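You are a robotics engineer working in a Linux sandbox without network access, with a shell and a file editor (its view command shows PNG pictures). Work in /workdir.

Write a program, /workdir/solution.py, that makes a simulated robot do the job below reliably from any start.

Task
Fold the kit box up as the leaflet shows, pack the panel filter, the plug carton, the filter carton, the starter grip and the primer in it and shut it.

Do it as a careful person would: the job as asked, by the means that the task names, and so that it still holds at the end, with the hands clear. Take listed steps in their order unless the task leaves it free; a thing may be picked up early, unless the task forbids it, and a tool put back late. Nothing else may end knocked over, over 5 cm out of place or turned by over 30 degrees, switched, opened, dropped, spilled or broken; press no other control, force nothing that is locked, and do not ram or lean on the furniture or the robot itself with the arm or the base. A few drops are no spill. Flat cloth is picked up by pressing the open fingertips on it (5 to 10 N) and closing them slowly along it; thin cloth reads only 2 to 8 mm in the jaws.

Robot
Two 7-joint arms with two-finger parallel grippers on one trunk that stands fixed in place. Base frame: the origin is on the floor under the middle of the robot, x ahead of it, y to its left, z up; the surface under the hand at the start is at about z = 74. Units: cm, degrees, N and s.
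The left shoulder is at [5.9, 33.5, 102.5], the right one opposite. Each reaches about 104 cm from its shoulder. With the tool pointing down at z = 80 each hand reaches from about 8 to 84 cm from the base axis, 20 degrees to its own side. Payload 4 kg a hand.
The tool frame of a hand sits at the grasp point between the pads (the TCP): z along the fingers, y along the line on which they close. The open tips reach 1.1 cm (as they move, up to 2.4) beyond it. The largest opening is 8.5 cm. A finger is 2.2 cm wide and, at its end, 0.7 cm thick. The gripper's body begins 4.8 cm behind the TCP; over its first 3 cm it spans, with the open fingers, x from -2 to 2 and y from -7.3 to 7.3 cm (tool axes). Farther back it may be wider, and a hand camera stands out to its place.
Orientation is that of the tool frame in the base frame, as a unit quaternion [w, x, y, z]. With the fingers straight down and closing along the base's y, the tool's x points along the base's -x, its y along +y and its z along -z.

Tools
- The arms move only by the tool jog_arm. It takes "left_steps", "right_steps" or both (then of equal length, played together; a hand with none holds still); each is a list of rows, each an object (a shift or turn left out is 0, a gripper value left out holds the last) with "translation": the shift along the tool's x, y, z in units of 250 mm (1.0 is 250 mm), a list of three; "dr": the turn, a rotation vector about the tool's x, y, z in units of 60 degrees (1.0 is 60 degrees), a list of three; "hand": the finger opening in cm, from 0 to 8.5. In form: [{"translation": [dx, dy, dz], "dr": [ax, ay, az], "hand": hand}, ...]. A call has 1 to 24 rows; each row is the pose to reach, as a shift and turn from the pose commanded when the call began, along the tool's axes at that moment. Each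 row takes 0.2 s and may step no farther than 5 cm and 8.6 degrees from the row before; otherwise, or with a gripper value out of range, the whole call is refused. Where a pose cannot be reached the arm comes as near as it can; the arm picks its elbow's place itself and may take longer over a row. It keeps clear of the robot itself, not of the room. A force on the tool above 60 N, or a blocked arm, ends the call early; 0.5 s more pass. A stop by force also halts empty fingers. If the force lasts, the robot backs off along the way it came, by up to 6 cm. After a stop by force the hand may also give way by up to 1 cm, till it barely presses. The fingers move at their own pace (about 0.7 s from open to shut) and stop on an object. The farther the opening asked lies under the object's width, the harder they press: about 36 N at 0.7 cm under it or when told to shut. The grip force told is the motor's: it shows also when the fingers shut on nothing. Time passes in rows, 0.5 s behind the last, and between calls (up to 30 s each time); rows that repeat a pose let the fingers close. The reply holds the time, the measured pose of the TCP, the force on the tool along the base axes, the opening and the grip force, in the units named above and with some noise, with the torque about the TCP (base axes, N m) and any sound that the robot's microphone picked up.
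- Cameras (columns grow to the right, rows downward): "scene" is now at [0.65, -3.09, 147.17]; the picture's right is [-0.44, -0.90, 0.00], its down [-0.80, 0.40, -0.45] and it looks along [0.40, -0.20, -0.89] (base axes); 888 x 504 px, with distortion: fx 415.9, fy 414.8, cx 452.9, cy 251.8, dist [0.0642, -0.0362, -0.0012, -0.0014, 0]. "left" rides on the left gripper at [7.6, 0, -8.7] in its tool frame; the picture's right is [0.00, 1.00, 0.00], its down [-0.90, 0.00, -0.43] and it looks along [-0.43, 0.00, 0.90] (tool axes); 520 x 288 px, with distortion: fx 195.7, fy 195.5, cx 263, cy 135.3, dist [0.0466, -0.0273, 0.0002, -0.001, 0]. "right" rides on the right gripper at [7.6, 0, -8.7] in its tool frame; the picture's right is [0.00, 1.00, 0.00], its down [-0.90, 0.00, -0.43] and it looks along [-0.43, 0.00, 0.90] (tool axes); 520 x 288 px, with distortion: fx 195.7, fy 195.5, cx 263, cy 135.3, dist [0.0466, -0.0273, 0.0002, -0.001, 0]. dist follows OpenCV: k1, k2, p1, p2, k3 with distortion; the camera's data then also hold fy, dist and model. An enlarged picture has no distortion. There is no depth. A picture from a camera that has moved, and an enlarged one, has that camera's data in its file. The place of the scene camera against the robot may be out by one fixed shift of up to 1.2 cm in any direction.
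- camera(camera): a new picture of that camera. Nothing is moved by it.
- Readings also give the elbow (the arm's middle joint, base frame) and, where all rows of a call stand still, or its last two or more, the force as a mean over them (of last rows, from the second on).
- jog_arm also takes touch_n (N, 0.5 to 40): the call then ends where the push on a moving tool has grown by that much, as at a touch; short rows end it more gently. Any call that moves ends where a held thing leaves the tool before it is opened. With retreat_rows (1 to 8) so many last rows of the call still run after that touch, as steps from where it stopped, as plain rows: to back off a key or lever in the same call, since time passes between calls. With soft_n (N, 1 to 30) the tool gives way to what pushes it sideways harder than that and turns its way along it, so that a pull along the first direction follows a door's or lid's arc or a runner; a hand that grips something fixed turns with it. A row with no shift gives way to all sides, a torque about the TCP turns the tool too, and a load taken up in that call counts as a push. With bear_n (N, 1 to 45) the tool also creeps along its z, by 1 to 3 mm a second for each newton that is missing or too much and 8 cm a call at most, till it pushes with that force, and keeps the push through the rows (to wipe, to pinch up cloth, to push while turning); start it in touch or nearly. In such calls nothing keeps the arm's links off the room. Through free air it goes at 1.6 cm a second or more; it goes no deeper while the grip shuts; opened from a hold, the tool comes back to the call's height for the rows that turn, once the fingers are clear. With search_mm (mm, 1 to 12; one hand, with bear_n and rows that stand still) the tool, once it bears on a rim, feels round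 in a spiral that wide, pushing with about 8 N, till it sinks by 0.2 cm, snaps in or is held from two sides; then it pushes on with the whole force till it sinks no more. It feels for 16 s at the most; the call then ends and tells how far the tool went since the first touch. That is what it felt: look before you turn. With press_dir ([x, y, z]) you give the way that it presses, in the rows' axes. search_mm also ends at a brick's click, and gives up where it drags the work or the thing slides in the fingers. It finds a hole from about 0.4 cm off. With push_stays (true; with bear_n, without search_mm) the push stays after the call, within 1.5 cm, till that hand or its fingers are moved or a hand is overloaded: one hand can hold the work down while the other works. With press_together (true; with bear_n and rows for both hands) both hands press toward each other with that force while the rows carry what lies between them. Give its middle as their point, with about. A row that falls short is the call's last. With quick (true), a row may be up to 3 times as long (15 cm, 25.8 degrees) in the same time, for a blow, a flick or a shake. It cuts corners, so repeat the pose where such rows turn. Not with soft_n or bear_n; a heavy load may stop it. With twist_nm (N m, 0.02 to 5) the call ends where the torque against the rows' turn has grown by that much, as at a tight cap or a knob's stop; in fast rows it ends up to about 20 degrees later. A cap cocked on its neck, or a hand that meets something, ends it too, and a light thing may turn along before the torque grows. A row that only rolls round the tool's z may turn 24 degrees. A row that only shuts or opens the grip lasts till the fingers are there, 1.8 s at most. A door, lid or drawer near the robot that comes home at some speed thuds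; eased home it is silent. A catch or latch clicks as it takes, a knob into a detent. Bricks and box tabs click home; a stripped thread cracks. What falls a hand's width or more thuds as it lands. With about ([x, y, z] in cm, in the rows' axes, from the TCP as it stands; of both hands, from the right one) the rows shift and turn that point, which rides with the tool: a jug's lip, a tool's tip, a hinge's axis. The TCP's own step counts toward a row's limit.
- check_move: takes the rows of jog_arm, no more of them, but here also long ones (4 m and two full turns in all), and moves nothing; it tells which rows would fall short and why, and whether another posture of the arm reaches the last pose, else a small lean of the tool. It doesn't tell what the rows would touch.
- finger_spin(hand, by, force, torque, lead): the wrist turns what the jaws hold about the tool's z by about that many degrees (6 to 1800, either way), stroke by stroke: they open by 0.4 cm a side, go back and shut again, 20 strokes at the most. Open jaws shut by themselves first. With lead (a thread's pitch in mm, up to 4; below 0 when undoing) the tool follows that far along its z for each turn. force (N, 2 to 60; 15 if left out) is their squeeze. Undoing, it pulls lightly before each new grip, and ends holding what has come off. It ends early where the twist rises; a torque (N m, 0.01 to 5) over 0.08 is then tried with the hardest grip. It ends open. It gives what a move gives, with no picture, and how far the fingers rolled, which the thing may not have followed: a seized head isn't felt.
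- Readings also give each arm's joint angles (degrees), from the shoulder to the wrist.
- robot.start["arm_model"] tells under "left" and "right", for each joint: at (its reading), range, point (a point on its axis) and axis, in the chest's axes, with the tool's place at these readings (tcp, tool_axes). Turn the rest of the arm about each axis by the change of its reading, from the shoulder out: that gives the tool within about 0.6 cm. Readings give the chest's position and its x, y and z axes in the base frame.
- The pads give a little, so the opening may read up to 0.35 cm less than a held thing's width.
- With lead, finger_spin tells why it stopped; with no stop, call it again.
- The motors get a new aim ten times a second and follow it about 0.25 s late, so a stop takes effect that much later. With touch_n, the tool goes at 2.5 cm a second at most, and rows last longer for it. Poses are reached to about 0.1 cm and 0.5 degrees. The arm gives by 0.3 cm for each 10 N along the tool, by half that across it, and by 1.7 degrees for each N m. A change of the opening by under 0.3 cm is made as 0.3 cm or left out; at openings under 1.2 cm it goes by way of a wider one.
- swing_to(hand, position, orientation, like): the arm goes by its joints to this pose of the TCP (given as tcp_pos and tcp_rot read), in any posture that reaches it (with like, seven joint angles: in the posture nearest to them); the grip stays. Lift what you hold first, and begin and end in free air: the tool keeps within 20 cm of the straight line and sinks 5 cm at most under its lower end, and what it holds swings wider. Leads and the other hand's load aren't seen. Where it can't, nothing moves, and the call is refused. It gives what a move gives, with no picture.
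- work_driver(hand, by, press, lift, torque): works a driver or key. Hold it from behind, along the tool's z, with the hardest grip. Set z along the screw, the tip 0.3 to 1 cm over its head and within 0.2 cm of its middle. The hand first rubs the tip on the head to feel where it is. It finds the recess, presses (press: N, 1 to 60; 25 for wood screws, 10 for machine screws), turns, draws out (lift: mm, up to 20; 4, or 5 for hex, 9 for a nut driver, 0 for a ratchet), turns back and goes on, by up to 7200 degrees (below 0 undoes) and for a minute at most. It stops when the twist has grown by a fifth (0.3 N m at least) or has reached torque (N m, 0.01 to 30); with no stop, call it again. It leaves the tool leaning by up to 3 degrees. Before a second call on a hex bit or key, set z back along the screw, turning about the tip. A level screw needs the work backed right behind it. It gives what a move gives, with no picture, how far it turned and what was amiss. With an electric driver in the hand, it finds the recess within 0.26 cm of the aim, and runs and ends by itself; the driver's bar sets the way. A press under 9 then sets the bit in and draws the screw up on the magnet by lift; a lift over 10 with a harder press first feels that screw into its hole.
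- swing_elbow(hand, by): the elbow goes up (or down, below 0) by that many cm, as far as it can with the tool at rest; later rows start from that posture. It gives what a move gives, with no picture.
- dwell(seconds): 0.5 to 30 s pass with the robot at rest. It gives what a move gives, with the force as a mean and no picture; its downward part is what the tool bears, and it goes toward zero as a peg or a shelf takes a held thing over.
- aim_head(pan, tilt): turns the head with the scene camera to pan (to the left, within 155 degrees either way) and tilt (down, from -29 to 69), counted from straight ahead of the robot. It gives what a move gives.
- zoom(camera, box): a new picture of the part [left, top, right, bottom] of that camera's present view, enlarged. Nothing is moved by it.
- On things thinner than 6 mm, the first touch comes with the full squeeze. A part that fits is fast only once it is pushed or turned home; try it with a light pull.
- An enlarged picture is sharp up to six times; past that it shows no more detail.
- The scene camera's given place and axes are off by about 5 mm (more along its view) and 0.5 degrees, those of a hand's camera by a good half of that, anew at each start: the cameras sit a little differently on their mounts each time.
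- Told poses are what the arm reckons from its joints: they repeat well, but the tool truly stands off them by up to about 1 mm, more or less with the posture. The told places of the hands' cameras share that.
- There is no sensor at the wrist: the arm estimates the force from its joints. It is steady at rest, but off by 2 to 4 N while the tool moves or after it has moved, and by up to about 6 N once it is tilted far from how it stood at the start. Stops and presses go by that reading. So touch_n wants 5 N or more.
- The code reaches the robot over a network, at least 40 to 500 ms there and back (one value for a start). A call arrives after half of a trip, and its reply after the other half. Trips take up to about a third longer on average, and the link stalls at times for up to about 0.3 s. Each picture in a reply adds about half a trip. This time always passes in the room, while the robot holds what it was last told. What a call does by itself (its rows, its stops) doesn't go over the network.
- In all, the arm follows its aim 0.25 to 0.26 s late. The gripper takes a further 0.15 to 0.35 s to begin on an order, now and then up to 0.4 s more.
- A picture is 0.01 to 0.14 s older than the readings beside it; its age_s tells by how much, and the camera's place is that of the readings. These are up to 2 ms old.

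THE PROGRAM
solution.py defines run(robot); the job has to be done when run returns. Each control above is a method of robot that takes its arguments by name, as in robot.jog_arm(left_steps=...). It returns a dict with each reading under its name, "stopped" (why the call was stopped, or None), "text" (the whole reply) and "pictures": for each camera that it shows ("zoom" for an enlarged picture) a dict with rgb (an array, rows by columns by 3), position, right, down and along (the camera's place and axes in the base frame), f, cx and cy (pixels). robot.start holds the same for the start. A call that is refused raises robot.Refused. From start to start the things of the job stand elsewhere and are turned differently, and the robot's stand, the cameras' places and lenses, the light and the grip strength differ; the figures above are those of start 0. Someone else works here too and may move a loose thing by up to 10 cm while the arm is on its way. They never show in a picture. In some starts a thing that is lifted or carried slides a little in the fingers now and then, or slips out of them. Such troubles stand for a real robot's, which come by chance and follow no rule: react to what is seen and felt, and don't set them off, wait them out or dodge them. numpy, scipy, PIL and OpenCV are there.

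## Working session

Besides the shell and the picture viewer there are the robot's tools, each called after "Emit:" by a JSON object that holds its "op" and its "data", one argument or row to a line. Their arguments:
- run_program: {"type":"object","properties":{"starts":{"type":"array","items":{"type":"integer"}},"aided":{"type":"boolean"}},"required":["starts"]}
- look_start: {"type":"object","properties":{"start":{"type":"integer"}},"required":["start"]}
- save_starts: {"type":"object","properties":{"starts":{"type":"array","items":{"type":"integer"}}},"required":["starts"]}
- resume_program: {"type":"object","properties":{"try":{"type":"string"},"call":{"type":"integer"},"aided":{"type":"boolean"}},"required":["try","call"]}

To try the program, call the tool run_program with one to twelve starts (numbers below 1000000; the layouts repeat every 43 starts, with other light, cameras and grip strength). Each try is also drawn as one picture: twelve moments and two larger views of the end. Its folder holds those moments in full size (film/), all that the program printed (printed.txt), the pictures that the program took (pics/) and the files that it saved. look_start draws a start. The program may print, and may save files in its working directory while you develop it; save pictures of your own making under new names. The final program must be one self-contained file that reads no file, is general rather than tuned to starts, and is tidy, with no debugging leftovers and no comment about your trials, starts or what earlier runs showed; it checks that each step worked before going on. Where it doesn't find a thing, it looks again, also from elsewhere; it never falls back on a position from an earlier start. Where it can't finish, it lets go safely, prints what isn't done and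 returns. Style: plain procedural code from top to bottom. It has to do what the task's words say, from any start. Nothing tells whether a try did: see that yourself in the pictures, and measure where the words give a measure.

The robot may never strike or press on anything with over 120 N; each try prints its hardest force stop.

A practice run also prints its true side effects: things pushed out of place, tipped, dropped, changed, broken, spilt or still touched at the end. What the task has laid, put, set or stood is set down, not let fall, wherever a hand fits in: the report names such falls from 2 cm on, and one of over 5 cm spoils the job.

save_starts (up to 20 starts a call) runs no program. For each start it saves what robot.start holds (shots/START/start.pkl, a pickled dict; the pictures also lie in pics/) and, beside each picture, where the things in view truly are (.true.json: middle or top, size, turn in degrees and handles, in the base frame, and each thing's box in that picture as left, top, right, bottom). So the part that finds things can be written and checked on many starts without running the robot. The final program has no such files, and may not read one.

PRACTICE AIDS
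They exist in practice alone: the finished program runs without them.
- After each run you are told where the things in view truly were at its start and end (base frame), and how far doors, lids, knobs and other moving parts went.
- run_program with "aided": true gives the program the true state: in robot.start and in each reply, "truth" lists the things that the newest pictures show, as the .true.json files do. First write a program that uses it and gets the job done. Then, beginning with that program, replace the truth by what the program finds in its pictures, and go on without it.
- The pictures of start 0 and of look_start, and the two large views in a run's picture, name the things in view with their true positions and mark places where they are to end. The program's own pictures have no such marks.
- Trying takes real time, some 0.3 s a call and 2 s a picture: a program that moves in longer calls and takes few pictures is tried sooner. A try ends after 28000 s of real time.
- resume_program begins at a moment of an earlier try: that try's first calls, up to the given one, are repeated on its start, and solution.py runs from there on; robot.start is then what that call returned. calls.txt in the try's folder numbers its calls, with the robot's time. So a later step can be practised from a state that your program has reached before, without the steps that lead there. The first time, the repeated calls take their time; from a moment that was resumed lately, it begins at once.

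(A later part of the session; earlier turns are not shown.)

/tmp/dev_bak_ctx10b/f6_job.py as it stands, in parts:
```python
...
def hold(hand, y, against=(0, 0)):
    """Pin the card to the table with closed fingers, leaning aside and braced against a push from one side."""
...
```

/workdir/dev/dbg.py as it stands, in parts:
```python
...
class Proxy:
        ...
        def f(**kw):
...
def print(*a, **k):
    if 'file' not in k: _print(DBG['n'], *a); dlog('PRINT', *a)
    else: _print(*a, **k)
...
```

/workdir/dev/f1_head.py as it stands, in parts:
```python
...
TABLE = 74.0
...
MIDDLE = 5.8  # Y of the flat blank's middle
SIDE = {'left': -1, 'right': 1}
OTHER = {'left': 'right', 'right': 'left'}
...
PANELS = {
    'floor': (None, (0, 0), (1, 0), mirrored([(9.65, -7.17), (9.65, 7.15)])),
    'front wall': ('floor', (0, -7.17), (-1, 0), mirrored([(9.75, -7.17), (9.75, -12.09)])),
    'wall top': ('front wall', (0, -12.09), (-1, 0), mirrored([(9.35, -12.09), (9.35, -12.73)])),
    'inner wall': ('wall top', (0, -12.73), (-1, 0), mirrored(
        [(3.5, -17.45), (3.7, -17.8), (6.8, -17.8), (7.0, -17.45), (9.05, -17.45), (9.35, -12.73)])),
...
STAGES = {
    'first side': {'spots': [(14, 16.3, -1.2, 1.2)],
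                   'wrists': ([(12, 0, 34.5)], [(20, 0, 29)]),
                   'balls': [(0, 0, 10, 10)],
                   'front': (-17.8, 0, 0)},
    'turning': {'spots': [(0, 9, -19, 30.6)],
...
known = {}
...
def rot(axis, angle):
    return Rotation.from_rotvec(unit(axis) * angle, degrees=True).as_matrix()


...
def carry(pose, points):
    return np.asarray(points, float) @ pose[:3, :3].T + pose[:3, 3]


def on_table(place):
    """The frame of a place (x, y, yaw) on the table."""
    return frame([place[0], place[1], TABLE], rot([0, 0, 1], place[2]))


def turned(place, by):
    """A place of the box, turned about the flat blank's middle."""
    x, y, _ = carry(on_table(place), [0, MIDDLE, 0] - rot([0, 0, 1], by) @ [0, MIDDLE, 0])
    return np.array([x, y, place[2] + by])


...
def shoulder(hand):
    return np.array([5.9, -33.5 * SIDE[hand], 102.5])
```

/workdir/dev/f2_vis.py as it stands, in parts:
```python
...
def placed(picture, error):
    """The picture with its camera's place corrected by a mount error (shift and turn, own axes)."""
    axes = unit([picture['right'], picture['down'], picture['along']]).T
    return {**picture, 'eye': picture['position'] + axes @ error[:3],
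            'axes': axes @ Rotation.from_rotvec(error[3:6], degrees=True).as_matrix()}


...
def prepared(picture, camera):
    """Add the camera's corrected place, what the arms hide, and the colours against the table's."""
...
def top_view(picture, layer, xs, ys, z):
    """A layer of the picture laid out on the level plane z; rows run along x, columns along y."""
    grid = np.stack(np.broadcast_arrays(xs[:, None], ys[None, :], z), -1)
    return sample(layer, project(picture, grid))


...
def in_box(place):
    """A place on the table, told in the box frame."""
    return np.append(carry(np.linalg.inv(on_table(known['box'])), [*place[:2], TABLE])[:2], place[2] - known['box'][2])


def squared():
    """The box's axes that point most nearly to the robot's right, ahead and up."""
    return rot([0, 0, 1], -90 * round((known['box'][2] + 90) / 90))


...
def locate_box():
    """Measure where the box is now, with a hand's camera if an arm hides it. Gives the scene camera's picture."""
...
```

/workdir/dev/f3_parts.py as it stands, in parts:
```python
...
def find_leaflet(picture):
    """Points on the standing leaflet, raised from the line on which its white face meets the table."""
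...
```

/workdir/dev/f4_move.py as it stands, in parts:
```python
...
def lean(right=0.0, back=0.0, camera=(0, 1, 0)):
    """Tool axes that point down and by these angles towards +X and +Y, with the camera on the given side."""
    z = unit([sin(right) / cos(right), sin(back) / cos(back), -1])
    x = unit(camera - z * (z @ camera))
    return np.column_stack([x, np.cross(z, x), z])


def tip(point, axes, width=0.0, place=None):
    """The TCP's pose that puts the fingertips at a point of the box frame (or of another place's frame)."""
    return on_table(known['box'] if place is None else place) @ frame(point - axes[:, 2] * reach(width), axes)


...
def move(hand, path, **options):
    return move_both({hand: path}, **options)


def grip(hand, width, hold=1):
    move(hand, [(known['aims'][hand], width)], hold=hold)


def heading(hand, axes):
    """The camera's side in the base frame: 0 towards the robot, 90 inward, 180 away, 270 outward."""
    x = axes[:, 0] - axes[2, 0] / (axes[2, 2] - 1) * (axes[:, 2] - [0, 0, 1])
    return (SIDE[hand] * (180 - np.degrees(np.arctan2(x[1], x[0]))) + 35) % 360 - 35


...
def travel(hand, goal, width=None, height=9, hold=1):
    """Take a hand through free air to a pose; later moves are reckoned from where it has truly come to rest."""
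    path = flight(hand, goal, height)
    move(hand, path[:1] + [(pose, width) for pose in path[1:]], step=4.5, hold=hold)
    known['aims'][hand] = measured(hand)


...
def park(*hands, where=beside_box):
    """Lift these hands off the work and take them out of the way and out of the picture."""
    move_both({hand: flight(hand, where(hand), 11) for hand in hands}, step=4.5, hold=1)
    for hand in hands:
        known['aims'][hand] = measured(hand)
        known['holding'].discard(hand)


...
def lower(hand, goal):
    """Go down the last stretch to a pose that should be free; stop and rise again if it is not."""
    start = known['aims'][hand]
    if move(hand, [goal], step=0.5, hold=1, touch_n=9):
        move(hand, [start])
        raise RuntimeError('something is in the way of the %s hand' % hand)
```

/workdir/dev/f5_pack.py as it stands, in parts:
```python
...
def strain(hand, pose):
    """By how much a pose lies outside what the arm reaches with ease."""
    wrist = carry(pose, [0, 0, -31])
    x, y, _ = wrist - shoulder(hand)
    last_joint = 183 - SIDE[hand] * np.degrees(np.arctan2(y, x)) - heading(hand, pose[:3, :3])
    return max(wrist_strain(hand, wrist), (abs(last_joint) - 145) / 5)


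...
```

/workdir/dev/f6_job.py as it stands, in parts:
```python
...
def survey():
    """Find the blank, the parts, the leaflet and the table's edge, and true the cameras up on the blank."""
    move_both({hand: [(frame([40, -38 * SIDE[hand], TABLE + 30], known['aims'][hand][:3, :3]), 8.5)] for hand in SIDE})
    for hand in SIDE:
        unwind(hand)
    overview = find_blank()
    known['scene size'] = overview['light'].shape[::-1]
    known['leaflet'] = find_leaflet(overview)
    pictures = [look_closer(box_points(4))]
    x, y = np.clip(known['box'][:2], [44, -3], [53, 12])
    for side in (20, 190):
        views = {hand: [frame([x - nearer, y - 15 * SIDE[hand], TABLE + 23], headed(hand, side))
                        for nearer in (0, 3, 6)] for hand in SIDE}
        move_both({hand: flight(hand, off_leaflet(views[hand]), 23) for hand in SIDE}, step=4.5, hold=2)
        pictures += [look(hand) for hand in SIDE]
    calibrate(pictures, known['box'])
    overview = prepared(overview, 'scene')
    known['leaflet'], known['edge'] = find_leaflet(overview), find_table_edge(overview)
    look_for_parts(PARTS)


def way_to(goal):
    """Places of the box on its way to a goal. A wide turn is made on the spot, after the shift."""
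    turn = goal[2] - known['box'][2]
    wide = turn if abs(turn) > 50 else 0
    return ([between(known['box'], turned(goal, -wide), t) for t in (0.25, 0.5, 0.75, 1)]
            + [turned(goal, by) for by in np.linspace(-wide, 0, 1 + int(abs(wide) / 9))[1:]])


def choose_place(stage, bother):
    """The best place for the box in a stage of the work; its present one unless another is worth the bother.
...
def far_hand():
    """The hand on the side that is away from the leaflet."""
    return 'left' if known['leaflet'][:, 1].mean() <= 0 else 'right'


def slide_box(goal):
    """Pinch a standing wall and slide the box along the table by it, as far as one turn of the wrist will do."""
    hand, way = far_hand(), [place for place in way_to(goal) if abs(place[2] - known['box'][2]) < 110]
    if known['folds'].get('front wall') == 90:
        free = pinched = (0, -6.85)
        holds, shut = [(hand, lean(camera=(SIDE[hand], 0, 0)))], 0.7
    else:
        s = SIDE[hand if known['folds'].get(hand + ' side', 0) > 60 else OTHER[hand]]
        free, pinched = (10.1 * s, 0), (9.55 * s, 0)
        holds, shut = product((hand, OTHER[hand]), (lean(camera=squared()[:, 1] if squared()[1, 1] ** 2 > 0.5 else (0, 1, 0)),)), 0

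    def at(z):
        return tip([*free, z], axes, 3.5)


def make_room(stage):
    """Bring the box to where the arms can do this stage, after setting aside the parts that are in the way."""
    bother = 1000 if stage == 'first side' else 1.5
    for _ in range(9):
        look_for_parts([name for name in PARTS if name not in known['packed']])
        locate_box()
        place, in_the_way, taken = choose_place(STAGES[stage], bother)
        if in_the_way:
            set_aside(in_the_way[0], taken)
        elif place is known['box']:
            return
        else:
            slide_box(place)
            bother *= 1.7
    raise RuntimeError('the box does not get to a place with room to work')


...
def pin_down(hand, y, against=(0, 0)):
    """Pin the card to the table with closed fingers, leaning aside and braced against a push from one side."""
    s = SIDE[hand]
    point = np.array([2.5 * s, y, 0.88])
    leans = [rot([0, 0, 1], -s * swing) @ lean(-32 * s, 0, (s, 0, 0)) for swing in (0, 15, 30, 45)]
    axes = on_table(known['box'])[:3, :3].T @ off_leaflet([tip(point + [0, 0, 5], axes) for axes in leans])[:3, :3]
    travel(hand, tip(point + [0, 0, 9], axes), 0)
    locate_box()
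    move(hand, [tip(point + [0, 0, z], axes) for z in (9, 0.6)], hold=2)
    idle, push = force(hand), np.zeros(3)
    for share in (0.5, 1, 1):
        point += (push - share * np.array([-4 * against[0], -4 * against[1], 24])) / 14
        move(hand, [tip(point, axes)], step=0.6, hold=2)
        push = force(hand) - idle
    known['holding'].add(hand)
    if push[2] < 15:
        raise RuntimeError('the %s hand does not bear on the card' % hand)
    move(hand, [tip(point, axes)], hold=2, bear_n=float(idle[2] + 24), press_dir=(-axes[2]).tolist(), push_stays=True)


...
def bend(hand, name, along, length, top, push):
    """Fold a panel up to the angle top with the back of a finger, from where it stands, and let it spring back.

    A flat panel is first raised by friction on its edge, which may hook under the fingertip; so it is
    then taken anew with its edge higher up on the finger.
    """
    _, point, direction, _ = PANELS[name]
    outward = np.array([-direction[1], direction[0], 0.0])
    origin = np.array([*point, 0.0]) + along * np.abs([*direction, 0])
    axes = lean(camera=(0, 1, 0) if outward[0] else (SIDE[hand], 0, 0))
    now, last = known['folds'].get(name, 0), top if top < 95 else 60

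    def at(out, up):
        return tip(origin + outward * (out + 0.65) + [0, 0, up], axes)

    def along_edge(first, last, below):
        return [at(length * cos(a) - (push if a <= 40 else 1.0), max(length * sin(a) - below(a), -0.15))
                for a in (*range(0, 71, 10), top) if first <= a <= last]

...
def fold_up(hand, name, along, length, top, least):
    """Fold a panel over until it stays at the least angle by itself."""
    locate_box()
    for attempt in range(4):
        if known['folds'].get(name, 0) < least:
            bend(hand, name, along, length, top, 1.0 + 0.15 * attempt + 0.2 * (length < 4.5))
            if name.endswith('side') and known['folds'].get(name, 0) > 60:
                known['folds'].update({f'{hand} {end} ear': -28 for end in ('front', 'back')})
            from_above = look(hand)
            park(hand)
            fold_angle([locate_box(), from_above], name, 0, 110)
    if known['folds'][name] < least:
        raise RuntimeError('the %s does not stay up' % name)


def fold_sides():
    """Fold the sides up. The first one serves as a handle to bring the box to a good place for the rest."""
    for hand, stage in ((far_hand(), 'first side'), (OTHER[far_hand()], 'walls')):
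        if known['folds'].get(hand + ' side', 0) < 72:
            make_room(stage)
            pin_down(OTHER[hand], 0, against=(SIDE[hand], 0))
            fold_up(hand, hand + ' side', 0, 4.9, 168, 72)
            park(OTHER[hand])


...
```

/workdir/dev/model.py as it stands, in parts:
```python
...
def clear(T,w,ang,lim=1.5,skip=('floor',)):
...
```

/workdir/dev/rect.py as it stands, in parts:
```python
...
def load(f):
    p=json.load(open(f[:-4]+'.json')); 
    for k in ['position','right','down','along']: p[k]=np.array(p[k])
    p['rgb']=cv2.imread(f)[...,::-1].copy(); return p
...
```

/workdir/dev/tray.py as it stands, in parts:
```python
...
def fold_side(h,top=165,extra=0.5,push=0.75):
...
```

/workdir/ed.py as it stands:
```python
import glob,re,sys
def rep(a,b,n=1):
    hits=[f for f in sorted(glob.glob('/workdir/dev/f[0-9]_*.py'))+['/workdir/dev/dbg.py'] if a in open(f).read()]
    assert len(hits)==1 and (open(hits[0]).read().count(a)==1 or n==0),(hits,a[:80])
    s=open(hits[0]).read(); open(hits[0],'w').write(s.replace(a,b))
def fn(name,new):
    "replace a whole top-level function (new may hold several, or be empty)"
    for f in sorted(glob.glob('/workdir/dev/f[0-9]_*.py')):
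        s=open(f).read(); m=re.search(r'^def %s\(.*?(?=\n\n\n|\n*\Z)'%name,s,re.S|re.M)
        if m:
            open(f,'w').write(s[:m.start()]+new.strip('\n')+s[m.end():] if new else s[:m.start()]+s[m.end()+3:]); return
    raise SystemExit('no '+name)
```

```bash
cd /workdir && python3 - <<'E'
from ed import *
fn('slide_box','''def slide_box(goal):
    """Pinch a standing wall and slide the box along the table by it, as far as one turn of the wrist will do."""
    way = [place for place in way_to(goal) if abs(place[2] - known['box'][2]) < 110]
    hand = far_hand()
    if known['folds'].get('front wall') == 90:
        free = pinched = (0, -6.85)
        axes, shut = lean(camera=(SIDE[hand], 0, 0)), 0.7
    else:
        s = SIDE[hand if known['folds'].get(hand + ' side', 0) > 60 else OTHER[hand]]
        free, pinched, shut = (10.1 * s, 0), (9.55 * s, 0), 0
        holds = [(max(0.5, *(strain(who, tip([*pinched, 9], axes, 3.5, place)) for place in way)), who, axes)
                 for who in (hand, OTHER[hand]) for axes in (lean(), lean(camera=(0, -1, 0)))]
        _, hand, axes = min(holds, key=lambda hold: hold[0])

    def at(z):
        return tip([*free, z], axes, 3.5)

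    travel(hand, at(9.6), 3.5)
    locate_box()
    move(hand, [at(9.6), at(6.2)])
    lower(hand, at(2.8))
    grip(hand, shut, hold=2)
    known['box'] = way[-1]
    move(hand, [tip([*pinched, 2.8], axes, 3.5, place) for place in way], step=1, turn=3, hold=1)
    grip(hand, 3.5)
    move(hand, [at(7)])
    park(hand)
    locate_box()
''')
rep("    for _ in range(9):\n        look_for_parts","    for _ in range(12):\n        look_for_parts")
rep('''    point = np.array([2.5 * s, y, 0.88])
    leans = [rot([0, 0, 1], -s * swing) @ lean(-32 * s, 0, (s, 0, 0)) for swing in (0, 15, 30, 45)]
''','''    point = squared() @ [2.5 * s, y, 0.88]
    leans = [squared() @ rot([0, 0, 1], -s * swing) @ lean(-32 * s, 0, (s, 0, 0)) for swing in (0, 15, 30, 45)]
''')
rep('''    axes = lean(camera=(0, 1, 0) if outward[0] else (SIDE[hand], 0, 0))
''','''    ahead = 110 < heading(hand, tip(origin, lean())[:3, :3]) < 290
    axes = lean(camera=(0, 1 if ahead else -1, 0) if outward[0] else (SIDE[hand], 0, 0))
''')
rep("known['folds'].update({f'{hand} {end} ear': -28 for end in ('front', 'back')})",
    "known['folds'].update({ear: -28 for ear, panel in PANELS.items() if panel[0] == name})")
fn('fold_sides','''def fold_side(hand, side):
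    """One hand folds a side up while the other pins the floor."""
    s = SIDE[side]
    pin_down(OTHER[hand], -4 * s * squared()[0, 1], against=(s, 0))
    fold_up(hand, side + ' side', 0, 4.9, 168, 72)
    park(OTHER[hand])


def fold_sides():
    """Fold the sides up. The first one serves as a handle to turn the box and bring it to a good place for the rest."""
    if all(known['folds'].get(side + ' side', 0) < 72 for side in SIDE):
        make_room('first side')
        fold_side(far_hand(), 'right' if in_box(shoulder(far_hand()))[0] > 0 else 'left')
    if abs(known['box'][2] + 90) > 40:
        make_room('turning')
    for hand in SIDE:
        if known['folds'].get(hand + ' side', 0) < 72:
            make_room('walls')
            fold_side(hand, hand)
''')
E
./mk tries=5 && python3 - <<'E'
import glob,pickle,time
exec(''.join(open(f).read() for f in sorted(glob.glob('/workdir/dev/f[0-9]_*.py'))))
# planner check: every known leaflet, with the blank turned round or sideways
for d in sorted(glob.glob('/workdir/runs/079_*')+glob.glob('/workdir/runs/080_*')):
    st=pickle.load(open(d+'/states.pkl','rb')); k=pickle.loads(st['snaps'][25]); known.clear(); known.update(k); known['leaflet']=st['leaflet']
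    known['folds']={'right side':80,'right front ear':-30,'right back ear':-30}
    b=known['box'].copy(); known['box']=turned(b,180); known['box'][2]=(known['box'][2]+270)%360-270
    t=time.time(); p,w,sw=choose_place(STAGES['turning'],1.5); m=carry(on_table(p),[0,MIDDLE,0])
    print(d[-8:],np.round(known['box']),'->',np.round(p),'mid',np.round(m[:2]),'edge',known['edge'],'leaflet d %.1f'%cKDTree(known['leaflet']).query(m)[0],len(w),'%.1fs'%(time.time()-t))
E
```

```text
start100 [64. -1. 78.] -> [ 53.   0. -80.] mid [59.  1.] edge 28.5 leaflet d 31.7 1 0.6s
start102 [55. -1. 89.] -> [ 54.   2. -80.] mid [60.  3.] edge 23.25 leaflet d 38.2 1 0.6s
start104 [67.  2. 74.] -> [ 56.   8. -80.] mid [62.  9.] edge 33.25 leaflet d 29.6 3 0.6s
start105 [  68.   13. -268.] -> [ 55.  18. -80.] mid [61. 19.] edge 23.25 leaflet d 29.3 1 0.7s
_start87 [  58.    2. -262.] -> [  53.    0. -100.] mid [59. -1.] edge 28.25 leaflet d 31.4 2 0.6s
_start89 [64. -5. 58.] -> [ 54.   2. -80.] mid [60.  3.] edge 28.25 leaflet d 42.1 2 0.6s
_start90 [54. 14. 77.] -> [ 44.  12. -80.] mid [50. 13.] edge 23.25 leaflet d 36.9 1 0.6s
_start92 [64. -1. 86.] -> [ 56.   8. -80.] mid [62.  9.] edge 33.25 leaflet d 29.6 2 0.6s
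_start95 [  59.    6. -238.] -> [  52.    4. -100.] mid [58.  3.] edge 23.25 leaflet d 142.3 1 0.6s
_start97 [  69.   17. -258.] -> [  55.   10. -100.] mid [61.  9.] edge 28.5 leaflet d 31.1 2 0.6s
_start98 [  57.    4. -263.] -> [  54.   -2. -100.] mid [60. -3.] edge 23.25 leaflet d 140.3 1 0.6s
_start99 [  67.   -0. -246.] -> [  53.    6. -100.] mid [59.  5.] edge 18.5 leaflet d 28.0 3 0.6s
start101 [  62.    6. -264.] -> [  53.    0. -100.] mid [59. -1.] edge 33.25 leaflet d 37.4 1 0.6s
start103 [64.  6. 71.] -> [ 46.   2. -80.] mid [52.  3.] edge 28.25 leaflet d 36.6 2 0.6s
_start86 [  67.   -3. -266.] -> [  53.    6. -100.] mid [59.  5.] edge 28.25 leaflet d 50.7 2 0.7s
_start88 [  66.   13. -264.] -> [  46.   10. -100.] mid [52.  9.] edge 28.25 leaflet d 28.6 2 0.6s
_start91 [  59.   10. -261.] -> [  55.   10. -100.] mid [61.  9.] edge 23.5 leaflet d 30.2 1 0.6s
_start93 [58.  7. 67.] -> [ 56.   8. -80.] mid [62.  9.] edge 23.25 leaflet d 28.2 2 0.6s
_start94 [63. -0. 82.] -> [ 55.   4. -80.] mid [61.  5.] edge 23.25 leaflet d 38.4 2 0.6s
_start96 [59. -2. 75.] -> [ 53.   0. -80.] mid [59.  1.] edge 23.25 leaflet d 37.9 1 0.6s
```

```bash
cd /workdir && python3 - <<'E'
import cv2,glob,numpy as np
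ims=[cv2.imread(sorted(glob.glob(f'runs/079_start{s}/pics/*_scene.png'))[1]) for s in (95,98)]
cv2.imwrite('tmp/o.png',np.hstack([cv2.resize(i,None,fx=.7,fy=.7) for i in ims]))
E
```

```text
(no output)
```

View /workdir/tmp/o.png

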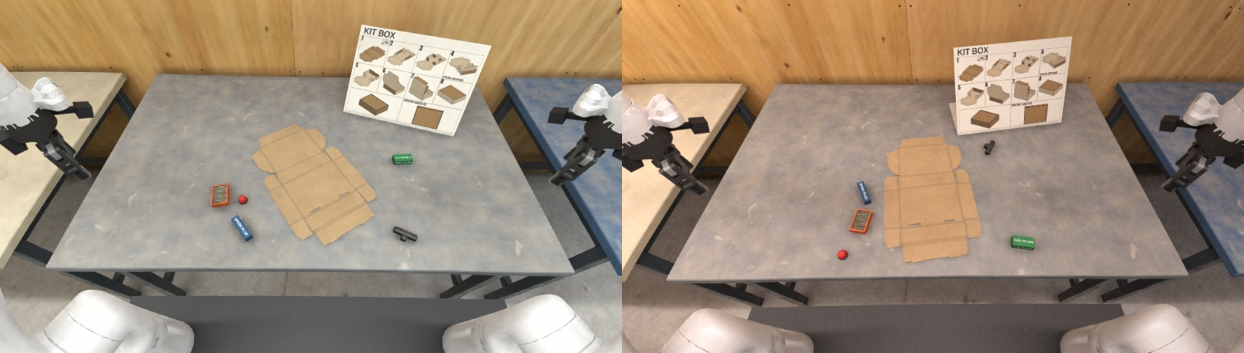

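Emit:
{"op": "run_program", "data": {
  "starts": [22,23,25],
  "aided": true
}}

```text
start 22: the program ran to its end; ended at 938 s after 458 calls; force stops 0; side effects: none; picture: runs/084_start22/film.png
truly, at the start (base frame, cm): kit box middle [59.0, -6.1, 74.1], turned 95.0 degrees; panel filter middle [55.4, 29.9, 75.0], turned -156.0 degrees; kit box inside top [58.9, -6.1, 74.3], turned 95.0 degrees; plug carton middle [34.8, 15.2, 75.1], turned 26.0 degrees; filter carton middle [42.6, -27.6, 75.1], turned 56.0 degrees; starter grip middle [52.6, -28.5, 74.9], turned 95.0 degrees; primer middle [50.5, 22.2, 75.1], turned 140.0 degrees; kit box right back ear middle [48.5, 5.1, 74.1], turned to 0.0 degrees (shut 90.0, open 0.0); kit box right side middle [58.0, 5.9, 74.1], turned to 0.0 degrees (shut 90.0, open 0.0); kit box left lid wing middle [41.0, -18.7, 74.1], turned to 0.0 degrees (shut 90.0, open 0.0); kit box left back ear middle [50.5, -19.0, 74.1], turned to 0.0 degrees (shut 90.0, open 0.0); kit box right lid wing middle [39.2, 3.3, 74.1], turned to 0.0 degrees (shut 90.0, open 0.0); kit box lid middle [40.4, -7.7, 74.1], turned to 0.0 degrees (shut 90.0, open 0.0); kit box back wall middle [49.4, -6.9, 74.1], turned to -0.0 degrees (shut 90.0, open 0.0); kit box lid flap middle [31.7, -8.4, 74.1], turned to 0.0 degrees (shut 90.0, open 0.0); kit box right front ear middle [67.7, 6.7, 74.1], turned to -0.0 degrees (shut 90.0, open 0.0)
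truly, at the end (base frame, cm): kit box middle [43.4, -3.9, 74.1], turned -103.0 degrees; kit box inside top [43.5, -3.9, 74.3], turned -103.0 degrees; kit box right side middle [41.2, -13.3, 76.6], turned to 89.4 degrees (shut 90.0, open 0.0); kit box left side middle [45.5, 5.6, 76.6], turned to 89.4 degrees (shut 90.0, open 0.0); kit box right lid wing middle [41.8, -13.0, 77.1], turned to 89.1 degrees (shut 90.0, open 0.0); kit box left lid wing middle [45.8, 5.0, 77.1], turned to 89.9 degrees (shut 90.0, open 0.0); kit box left front ear middle [38.2, 4.2, 76.6], turned to 89.6 degrees (shut 90.0, open 0.0); kit box right front ear middle [35.2, -8.9, 76.6], turned to 89.6 degrees (shut 90.0, open 0.0); kit box right back ear middle [48.5, -12.1, 76.6], turned to 89.7 degrees (shut 90.0, open 0.0); kit box left back ear middle [51.6, 1.4, 76.6], turned to 89.7 degrees (shut 90.0, open 0.0); kit box wall top middle [36.7, -2.4, 79.1], turned to 77.0 degrees (shut 90.0, open 0.0); kit box lid middle [44.1, -4.0, 78.9], turned to 93.6 degrees (shut 90.0, open 0.0); kit box inner wall middle [37.1, -2.4, 76.8], turned to 101.9 degrees (shut 90.0, open 0.0); kit box lid flap middle [37.5, -2.5, 76.8], turned to 86.2 degrees (shut 90.0, open 0.0); kit box front wall middle [36.4, -2.3, 76.6], turned to 89.6 degrees (shut 90.0, open 0.0); kit box back wall middle [50.5, -5.5, 76.6], turned to 87.5 degrees (shut 90.0, open 0.0)
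truly, parts that move: kit box right back ear turns from 90 (shut) to 0 (open) degrees: 0 at the start, -35.9 to 157.2 on the way, 89.7 at the end; kit box right side turns from 90 (shut) to 0 (open) degrees: 0 at the start, 0 to 149.3 on the way, 89.4 at the end; kit box left lid wing turns from 90 (shut) to 0 (open) degrees: 0 at the start, 0 to 171.4 on the way, 89.9 at the end; kit box left back ear turns from 90 (shut) to 0 (open) degrees: 0 at the start, -33.6 to 155.4 on the way, 89.7 at the end; kit box right lid wing turns from 90 (shut) to 0 (open) degrees: 0 at the start, 0 to 169.8 on the way, 89.1 at the end; kit box lid turns from 90 (shut) to 0 (open) degrees: 0 at the start, 0 to 93.6 on the way, 93.6 at the end; kit box back wall turns from 90 (shut) to 0 (open) degrees: -0 at the start, -0.2 to 90.5 on the way, 87.5 at the end; kit box lid flap turns from 90 (shut) to 0 (open) degrees: 0 at the start, 0 to 104.1 on the way, 86.2 at the end
458 The kit box is folded, packed and shut.
458 end t=935

start 23: the program ran to its end; ended at 956 s after 437 calls; force stops 0; side effects: none; picture: runs/084_start23/film.png
truly, at the start (base frame, cm): kit box middle [56.9, -7.0, 74.1], turned 67.0 degrees; panel filter middle [65.1, 21.3, 75.0], turned 100.0 degrees; kit box inside top [56.7, -7.0, 74.3], turned 67.0 degrees; plug carton middle [38.8, 24.4, 75.1], turned 124.0 degrees; filter carton middle [51.5, -33.9, 75.1], turned -70.0 degrees; starter grip middle [43.3, -43.2, 74.9], turned -171.0 degrees; primer middle [78.1, 5.2, 75.1], turned -50.0 degrees; kit box right lid wing middle [43.7, 10.6, 74.1], turned to 0.0 degrees (shut 90.0, open 0.0); kit box right back ear middle [52.8, 7.8, 74.1], turned to 0.0 degrees (shut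 90.0, open 0.0); kit box left side middle [52.1, -18.2, 74.1], turned to 0.0 degrees (shut 90.0, open 0.0); kit box left back ear middle [43.3, -14.4, 74.1], turned to 0.0 degrees (shut 90.0, open 0.0); kit box left front ear middle [61.0, -22.0, 74.1], turned to -0.0 degrees (shut 90.0, open 0.0); kit box right side middle [61.6, 4.1, 74.1], turned to 0.0 degrees (shut 90.0, open 0.0); kit box lid middle [39.7, 0.3, 74.1], turned to -0.0 degrees (shut 90.0, open 0.0); kit box back wall middle [48.0, -3.2, 74.1], turned to -0.0 degrees (shut 90.0, open 0.0); kit box left lid wing middle [35.0, -9.7, 74.1], turned to 0.0 degrees (shut 90.0, open 0.0)
truly, at the end (base frame, cm): kit box middle [43.3, -3.9, 74.1], turned -103.0 degrees; kit box inside top [43.4, -3.9, 74.3], turned -103.0 degrees; kit box right side middle [41.1, -13.3, 76.6], turned to 89.5 degrees (shut 90.0, open 0.0); kit box right lid wing middle [41.7, -12.9, 77.0], turned to 91.0 degrees (shut 90.0, open 0.0); kit box left side middle [45.4, 5.6, 76.6], turned to 89.5 degrees (shut 90.0, open 0.0); kit box left lid wing middle [45.8, 5.0, 77.0], turned to 90.3 degrees (shut 90.0, open 0.0); kit box left front ear middle [38.1, 4.2, 76.6], turned to 89.6 degrees (shut 90.0, open 0.0); kit box right front ear middle [35.1, -8.9, 76.6], turned to 89.6 degrees (shut 90.0, open 0.0); kit box right back ear middle [48.4, -12.1, 76.6], turned to 89.8 degrees (shut 90.0, open 0.0); kit box left back ear middle [51.5, 1.3, 76.6], turned to 89.8 degrees (shut 90.0, open 0.0); kit box wall top middle [36.6, -2.4, 79.1], turned to 77.0 degrees (shut 90.0, open 0.0); kit box lid middle [44.0, -4.0, 78.9], turned to 94.0 degrees (shut 90.0, open 0.0); kit box inner wall middle [37.0, -2.4, 76.8], turned to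 102.0 degrees (shut 90.0, open 0.0); kit box lid flap middle [37.4, -2.5, 76.7], turned to 85.8 degrees (shut 90.0, open 0.0); kit box front wall middle [36.3, -2.3, 76.6], turned to 89.6 degrees (shut 90.0, open 0.0); kit box back wall middle [50.3, -5.5, 76.6], turned to 87.5 degrees (shut 90.0, open 0.0)
truly, parts that move: kit box right lid wing turns from 90 (shut) to 0 (open) degrees: 0 at the start, 0 to 172 on the way, 91 at the end; kit box right back ear turns from 90 (shut) to 0 (open) degrees: 0 at the start, -28 to 155.5 on the way, 89.8 at the end; kit box left side turns from 90 (shut) to 0 (open) degrees: 0 at the start, 0 to 148.3 on the way, 89.5 at the end; kit box left back ear turns from 90 (shut) to 0 (open) degrees: 0 at the start, -32.4 to 157.8 on the way, 89.8 at the end; kit box left front ear turns from 90 (shut) to 0 (open) degrees: -0 at the start, -32.4 to 159.3 on the way, 89.6 at the end; kit box right side turns from 90 (shut) to 0 (open) degrees: 0 at the start, 0 to 147.2 on the way, 89.5 at the end; kit box lid turns from 90 (shut) to 0 (open) degrees: -0 at the start, -0 to 94 on the way, 94 at the end; kit box back wall turns from 90 (shut) to 0 (open) degrees: -0 at the start, -0.2 to 90.5 on the way, 87.5 at the end
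437 The kit box is folded, packed and shut.
437 end t=954

start 25: the program ran to its end; ended at 973 s after 498 calls; force stops 0; side effects: none; picture: runs/084_start25/film.png
truly, at the start (base frame, cm): kit box middle [59.8, -7.9, 74.1], turned 80.0 degrees; panel filter middle [67.1, 20.2, 75.0], turned 56.0 degrees; kit box inside top [59.7, -7.9, 74.3], turned 80.0 degrees; plug carton middle [51.6, 24.1, 75.1], turned -126.0 degrees; filter carton middle [52.5, -28.7, 75.1], turned -54.0 degrees; starter grip middle [41.2, -28.0, 74.9], turned 124.0 degrees; primer middle [64.3, 11.1, 75.1], turned -69.0 degrees; kit box left back ear middle [48.3, -18.1, 74.1], turned to 0.0 degrees (shut 90.0, open 0.0); kit box left side middle [57.7, -19.8, 74.1], turned to 0.0 degrees (shut 90.0, open 0.0); kit box left lid wing middle [39.1, -15.4, 74.1], turned to 0.0 degrees (shut 90.0, open 0.0); kit box back wall middle [50.4, -6.2, 74.1], turned to -0.0 degrees (shut 90.0, open 0.0); kit box left front ear middle [67.3, -21.5, 74.1], turned to -0.0 degrees (shut 90.0, open 0.0); kit box right back ear middle [52.6, 5.7, 74.1], turned to 0.0 degrees (shut 90.0, open 0.0); kit box right lid wing middle [43.1, 6.4, 74.1], turned to 0.0 degrees (shut 90.0, open 0.0); kit box lid middle [41.4, -4.6, 74.1], turned to -0.0 degrees (shut 90.0, open 0.0); kit box right side middle [62.0, 4.0, 74.1], turned to 0.0 degrees (shut 90.0, open 0.0)
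truly, at the end (base frame, cm): kit box middle [46.3, 4.1, 74.1], turned -84.0 degrees; panel filter middle [44.2, 8.9, 75.3], turned 6.0 degrees; kit box inside top [46.5, 4.1, 74.3], turned -84.0 degrees; plug carton middle [50.4, 0.8, 75.4], turned 95.0 degrees; filter carton middle [45.4, -1.8, 75.4], turned -174.0 degrees; starter grip middle [44.8, 3.2, 75.2], turned 6.0 degrees; primer middle [49.8, 9.4, 75.4], turned -57.0 degrees; kit box left side middle [45.3, 13.7, 76.6], turned to 89.4 degrees (shut 90.0, open 0.0); kit box left lid wing middle [45.8, 13.3, 77.1], turned to 89.1 degrees (shut 90.0, open 0.0); kit box right side middle [47.4, -5.5, 76.6], turned to 89.4 degrees (shut 90.0, open 0.0); kit box right lid wing middle [47.8, -5.0, 77.1], turned to 89.2 degrees (shut 90.0, open 0.0); kit box right front ear middle [40.3, -3.3, 76.6], turned to 89.6 degrees (shut 90.0, open 0.0); kit box left front ear middle [38.8, 10.1, 76.6], turned to 89.6 degrees (shut 90.0, open 0.0); kit box left back ear middle [52.4, 11.7, 76.6], turned to 89.8 degrees (shut 90.0, open 0.0); kit box right back ear middle [53.9, -2.0, 76.6], turned to 89.8 degrees (shut 90.0, open 0.0); kit box wall top middle [39.5, 3.4, 79.1], turned to 74.8 degrees (shut 90.0, open 0.0)
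truly, parts that move: kit box left back ear turns from 90 (shut) to 0 (open) degrees: 0 at the start, -37.9 to 156.8 on the way, 89.8 at the end; kit box left side turns from 90 (shut) to 0 (open) degrees: 0 at the start, 0 to 149.9 on the way, 89.4 at the end; kit box left lid wing turns from 90 (shut) to 0 (open) degrees: 0 at the start, 0 to 170.8 on the way, 89.1 at the end; kit box back wall turns from 90 (shut) to 0 (open) degrees: -0 at the start, -0 to 90.5 on the way, 87.3 at the end; kit box left front ear turns from 90 (shut) to 0 (open) degrees: -0 at the start, -38 to 156.9 on the way, 89.6 at the end; kit box right back ear turns from 90 (shut) to 0 (open) degrees: 0 at the start, -32.9 to 155.5 on the way, 89.8 at the end; kit box right lid wing turns from 90 (shut) to 0 (open) degrees: 0 at the start, 0 to 170.7 on the way, 89.2 at the end; kit box lid turns from 90 (shut) to 0 (open) degrees: -0 at the start, -0.2 to 93.7 on the way, 93.7 at the end
498 The kit box is folded, packed and shut.
498 end t=971
```

```bash
cd /workdir; ./sm 084; python3 - <<'E'
import glob,pickle,numpy as np
for d in sorted(glob.glob('runs/0[5-8]*_*')):
    try: st=pickle.load(open(d+'/states.pkl','rb'))
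    except Exception: continue
    L=st['leaflet']
    if len(L)<10: print(d,'MISSED')
E
ls runs/079_start95/v0[01]* | head -20
```

```text
## 084_start22
18 PLACE [59.1, -6.1, -265.3] -> [59.1, -6.1, -265.3] [] edge 28.25
44 PLACE [58.9, -6.1, -265.4] -> [55, -4, -100] ['filter carton', 'starter grip'] edge 28.25
62 PLACE [58.9, -6.1, -265.4] -> [55, -4, -100] ['starter grip'] edge 28.25
80 PLACE [58.9, -6.1, -265.4] -> [55, -4, -100] [] edge 28.25
95 PLACE [59.3, 0.4, -164.8] -> [55, -4, -100] [] edge 28.25
110 PLACE [55, -4, -100] -> [55, -4, -100] [] edge 28.25
113 PLACE [55, -4, -100] -> [55, -4, -100] [] edge 28.25
141 PLACE [54.8, -4, -100.1] -> [54.8, -4, -100.1] [] edge 28.25
191 PLACE [54.6, -3.9, -100] -> [54.6, -3.9, -100] [] edge 28.25
227   TXT stopped in row 3 (left hand): the held thing left the tool
244 PLACE [55.2, -4.1, -100.7] -> [43, -4, -100] [] edge 28.25
257 PLACE [43.1, -4, -100] -> [43.1, -4, -100] [] edge 28.25
333 PLACE [43.1, -3.8, -101.1] -> [43.1, -3.8, -101.1] [] edge 28.25
458 PRINT The kit box is folded, packed and shut.
458 PRINT end t=935
## 084_start23
18 PLACE [56.9, -7, 67] -> [56.9, -7, 67] [] edge 28.25
45 PLACE [56.7, -7, 67] -> [44, -4, -95] [] edge 28.25
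60 PLACE [46.1, -9, -37.6] -> [43, -4, -90] [] edge 28.25
75 PLACE [42.8, -3.9, -89.6] -> [42.8, -3.9, -89.6] [] edge 28.25
78 PLACE [42.8, -3.9, -89.6] -> [52, -6, -90] [] edge 28.25
91 PLACE [52, -5.8, -89.5] -> [52, -5.8, -89.5] [] edge 28.25
117 PLACE [51.9, -5.9, -89.6] -> [51.9, -5.9, -89.6] [] edge 28.25
167 PLACE [51.5, -5.8, -89.7] -> [51.5, -5.8, -89.7] [] edge 28.25
202   TXT stopped in row 14 (right hand): the held thing left the tool
223 PLACE [52.3, -5.8, -87.5] -> [43, -4, -100] [] edge 28.25
237 PLACE [43.1, -4, -99.6] -> [43.1, -4, -99.6] [] edge 28.25
313 PLACE [43.2, -3.7, -100.8] -> [43.2, -3.7, -100.8] [] edge 28.25
437 PRINT The kit box is folded, packed and shut.
437 PRINT end t=954
## 084_start25
15 PART primer missed in scene
22 PLACE [59.7, -7.8, 79.7] -> [59.7, -7.8, 79.7] [] edge 33.25
48 PLACE [59.6, -7.9, 79.6] -> [53, 0, -80] ['panel filter', 'plug carton', 'primer'] edge 33.25
67 PLACE [59.6, -7.9, 79.6] -> [53, 0, -80] ['plug carton', 'primer'] edge 33.25
87 PLACE [59.6, -7.9, 79.6] -> [53, 0, -80] ['primer'] edge 33.25
105 PLACE [59.6, -7.9, 79.6] -> [53, 0, -80] [] edge 33.25
120 PLACE [56.1, -4.4, -23.7] -> [53, 0, -80] [] edge 33.25
135 PLACE [52.9, 0.1, -79.9] -> [52.9, 0.1, -79.9] [] edge 33.25
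138 PLACE [52.9, 0.1, -79.9] -> [52.9, 0.1, -79.9] [] edge 33.25
165 PLACE [52.8, -0.1, -80] -> [52.8, -0.1, -80] [] edge 33.25
215 PLACE [52.5, -0.1, -80] -> [52.5, -0.1, -80] [] edge 33.25
250   TXT stopped in row 16 (right hand): the held thing left the tool
267 PLACE [53, 0, -79.3] -> [43, 4, -80] [] edge 33.25
281 PLACE [43, 4, -80] -> [43, 4, -80] [] edge 33.25
357 PLACE [42.9, 3.7, -78.8] -> [46, 4, -85] [] edge 33.25
371 PLACE [46.1, 4, -85.2] -> [46.1, 4, -85.2] [] edge 33.25
498 PRINT The kit box is folded, packed and shut.
498 PRINT end t=971
runs/051_start12 MISSED
runs/079_start95 MISSED
runs/079_start98 MISSED
runs/079_start95/v005_1_fit.pkl
runs/079_start95/v015_2_parts.pkl
runs/079_start95/v017_3_parts.pkl
runs/079_start95/v018_4_fit.pkl
```

```bash
cd /workdir && cat > tmp/lf.py <<'E'
import glob,pickle,sys
exec(''.join(open(f).read() for f in sorted(glob.glob('/workdir/dev/f[0-9]_*.py'))))
def load(f):
    v=pickle.load(open(f,'rb')); known.clear(); known.update(v['known']); known['reading']=v['reading']
    p=dict(v['picture']); p['rgb']=cv2.imdecode(v['png'],1); return prepared(p,p['camera']),v
if __name__=='__main__':
    out=[]
    for r in sys.argv[1:]:
        picture,v=load(glob.glob(f'/workdir/runs/{r}/v005_1_fit.pkl')[0])
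        xs, ys = np.arange(30, 110, 0.5), np.arange(-65, 65, 0.5)
        white = (picture['light'] > 0.25) & (np.abs(picture['warmth']) < 0.25) & ~picture['hidden']
        tv=np.dstack([top_view(picture,picture['rgb'][...,k],xs,ys,TABLE) for k in (2,1,0)]).astype(np.uint8)
        m=(top_view(picture, white, xs, ys, TABLE) > 0.5).astype(np.uint8)*255
        l=np.clip(top_view(picture,picture['light'],xs,ys,TABLE)*200+100,0,255).astype(np.uint8)
        w=np.clip(top_view(picture,picture['warmth'],xs,ys,TABLE)*250+128,0,255).astype(np.uint8)
        print(r,len(find_leaflet(picture)))
        out.append(np.hstack([tv]+[np.dstack([a]*3) for a in (m,l,w)])[::-1])
    cv2.imwrite('/workdir/tmp/o.png',np.vstack(out))
E
python3 tmp/lf.py 079_start95 079_start98 051_start12 079_start99
```

```text
079_start95 876
079_start98 876
051_start12 876
079_start99 876
```

View /workdir/tmp/o.png

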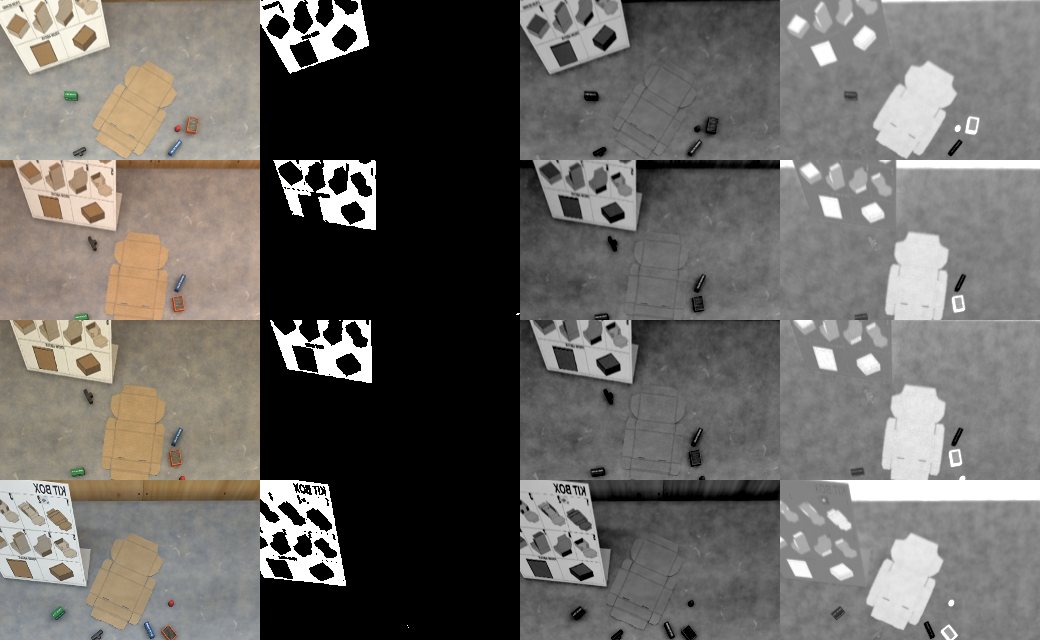

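```bash
cd /workdir && python3 - <<'E'
from ed import *
rep("    overview = prepared(overview, 'scene')\n","    overview = placed(overview, known['mounts']['scene'])\n")
E
cat > tmp/lf2.py <<'E'
exec(open('/workdir/tmp/lf.py').read().split("if __name__")[0])
for d in sorted(glob.glob('/workdir/runs/079_*')+glob.glob('/workdir/runs/080_*')+glob.glob('/workdir/runs/084_*')):
    st=pickle.load(open(d+'/states.pkl','rb')); picture,v=load(glob.glob(d+'/v005_1_fit.pkl')[0])
    k=pickle.loads(st['snaps'][25]); new=find_leaflet(placed(picture,k['mounts']['scene'])); old=st['leaflet']
    n=int(d.split('start')[1])
    print(n,n%43,len(old),len(new),'old',np.round(old[[1,25],:2]).tolist() if len(old)>1 else None,'new',np.round(new[[1,25],:2]).tolist(),'maxdiff %.1f'%cKDTree(old).query(new)[0].max())
E
python3 tmp/lf2.py
```

```text
100 14 876 876 old [[65.0, -56.0], [72.0, -28.0]] new [[65.0, -56.0], [75.0, -16.0]] maxdiff 13.0
102 16 876 876 old [[65.0, -55.0], [64.0, -35.0]] new [[65.0, -55.0], [63.0, -28.0]] maxdiff 7.1
104 18 876 876 old [[79.0, -60.0], [68.0, -20.0]] new [[79.0, -60.0], [68.0, -20.0]] maxdiff 0.0
105 19 876 876 old [[63.0, -51.0], [68.0, -10.0]] new [[63.0, -51.0], [68.0, -10.0]] maxdiff 0.0
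87 1 876 876 old [[65.0, -61.0], [64.0, -32.0]] new [[65.0, -61.0], [63.0, -20.0]] maxdiff 12.0
89 3 876 876 old [[92.0, -57.0], [84.0, -31.0]] new [[92.0, -57.0], [81.0, -17.0]] maxdiff 14.4
90 4 876 876 old [[73.0, -48.0], [72.0, -16.0]] new [[73.0, -48.0], [72.0, -6.0]] maxdiff 9.7
92 6 876 876 old [[68.0, -62.0], [68.0, -20.0]] new [[68.0, -62.0], [68.0, -20.0]] maxdiff 0.0
95 9 1 876 old None new [[73.0, -50.0], [86.0, -10.0]] maxdiff 136.3
97 11 876 876 old [[76.0, -52.0], [78.0, -16.0]] new [[76.0, -52.0], [79.0, -10.0]] maxdiff 7.0
98 12 1 876 old None new [[84.0, -50.0], [76.0, -8.0]] maxdiff 126.3
99 13 876 876 old [[64.0, -65.0], [60.0, -23.0]] new [[64.0, -65.0], [60.0, -23.0]] maxdiff 0.0
101 15 876 876 old [[75.0, -54.0], [83.0, -30.0]] new [[75.0, -54.0], [88.0, -15.0]] maxdiff 15.3
103 17 876 876 old [[84.0, -65.0], [78.0, -23.0]] new [[84.0, -65.0], [78.0, -23.0]] maxdiff 0.0
86 0 876 876 old [[90.0, -60.0], [82.0, -40.0]] new [[89.0, -59.0], [76.0, -26.0]] maxdiff 15.7
88 2 876 876 old [[69.0, -54.0], [70.0, -13.0]] new [[69.0, -54.0], [70.0, -13.0]] maxdiff 0.0
91 5 876 876 old [[68.0, -52.0], [67.0, -20.0]] new [[68.0, -52.0], [67.0, -10.0]] maxdiff 10.0
93 7 876 876 old [[68.0, -54.0], [72.0, -17.0]] new [[68.0, -54.0], [73.0, -13.0]] maxdiff 4.0
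94 8 876 876 old [[66.0, -58.0], [72.0, -32.0]] new [[66.0, -58.0], [76.0, -17.0]] maxdiff 15.0
96 10 876 876 old [[78.0, -51.0], [79.0, -31.0]] new [[78.0, -51.0], [80.0, -10.0]] maxdiff 21.6
22 22 876 876 old [[82.0, -65.0], [79.0, -40.0]] new [[82.0, -65.0], [76.0, -24.0]] maxdiff 17.4
23 23 876 876 old [[84.0, -65.0], [84.0, -40.0]] new [[84.0, -65.0], [85.0, -23.0]] maxdiff 17.1
25 25 876 876 old [[84.0, -65.0], [77.0, -41.0]] new [[84.0, -65.0], [72.0, -28.0]] maxdiff 14.6
```

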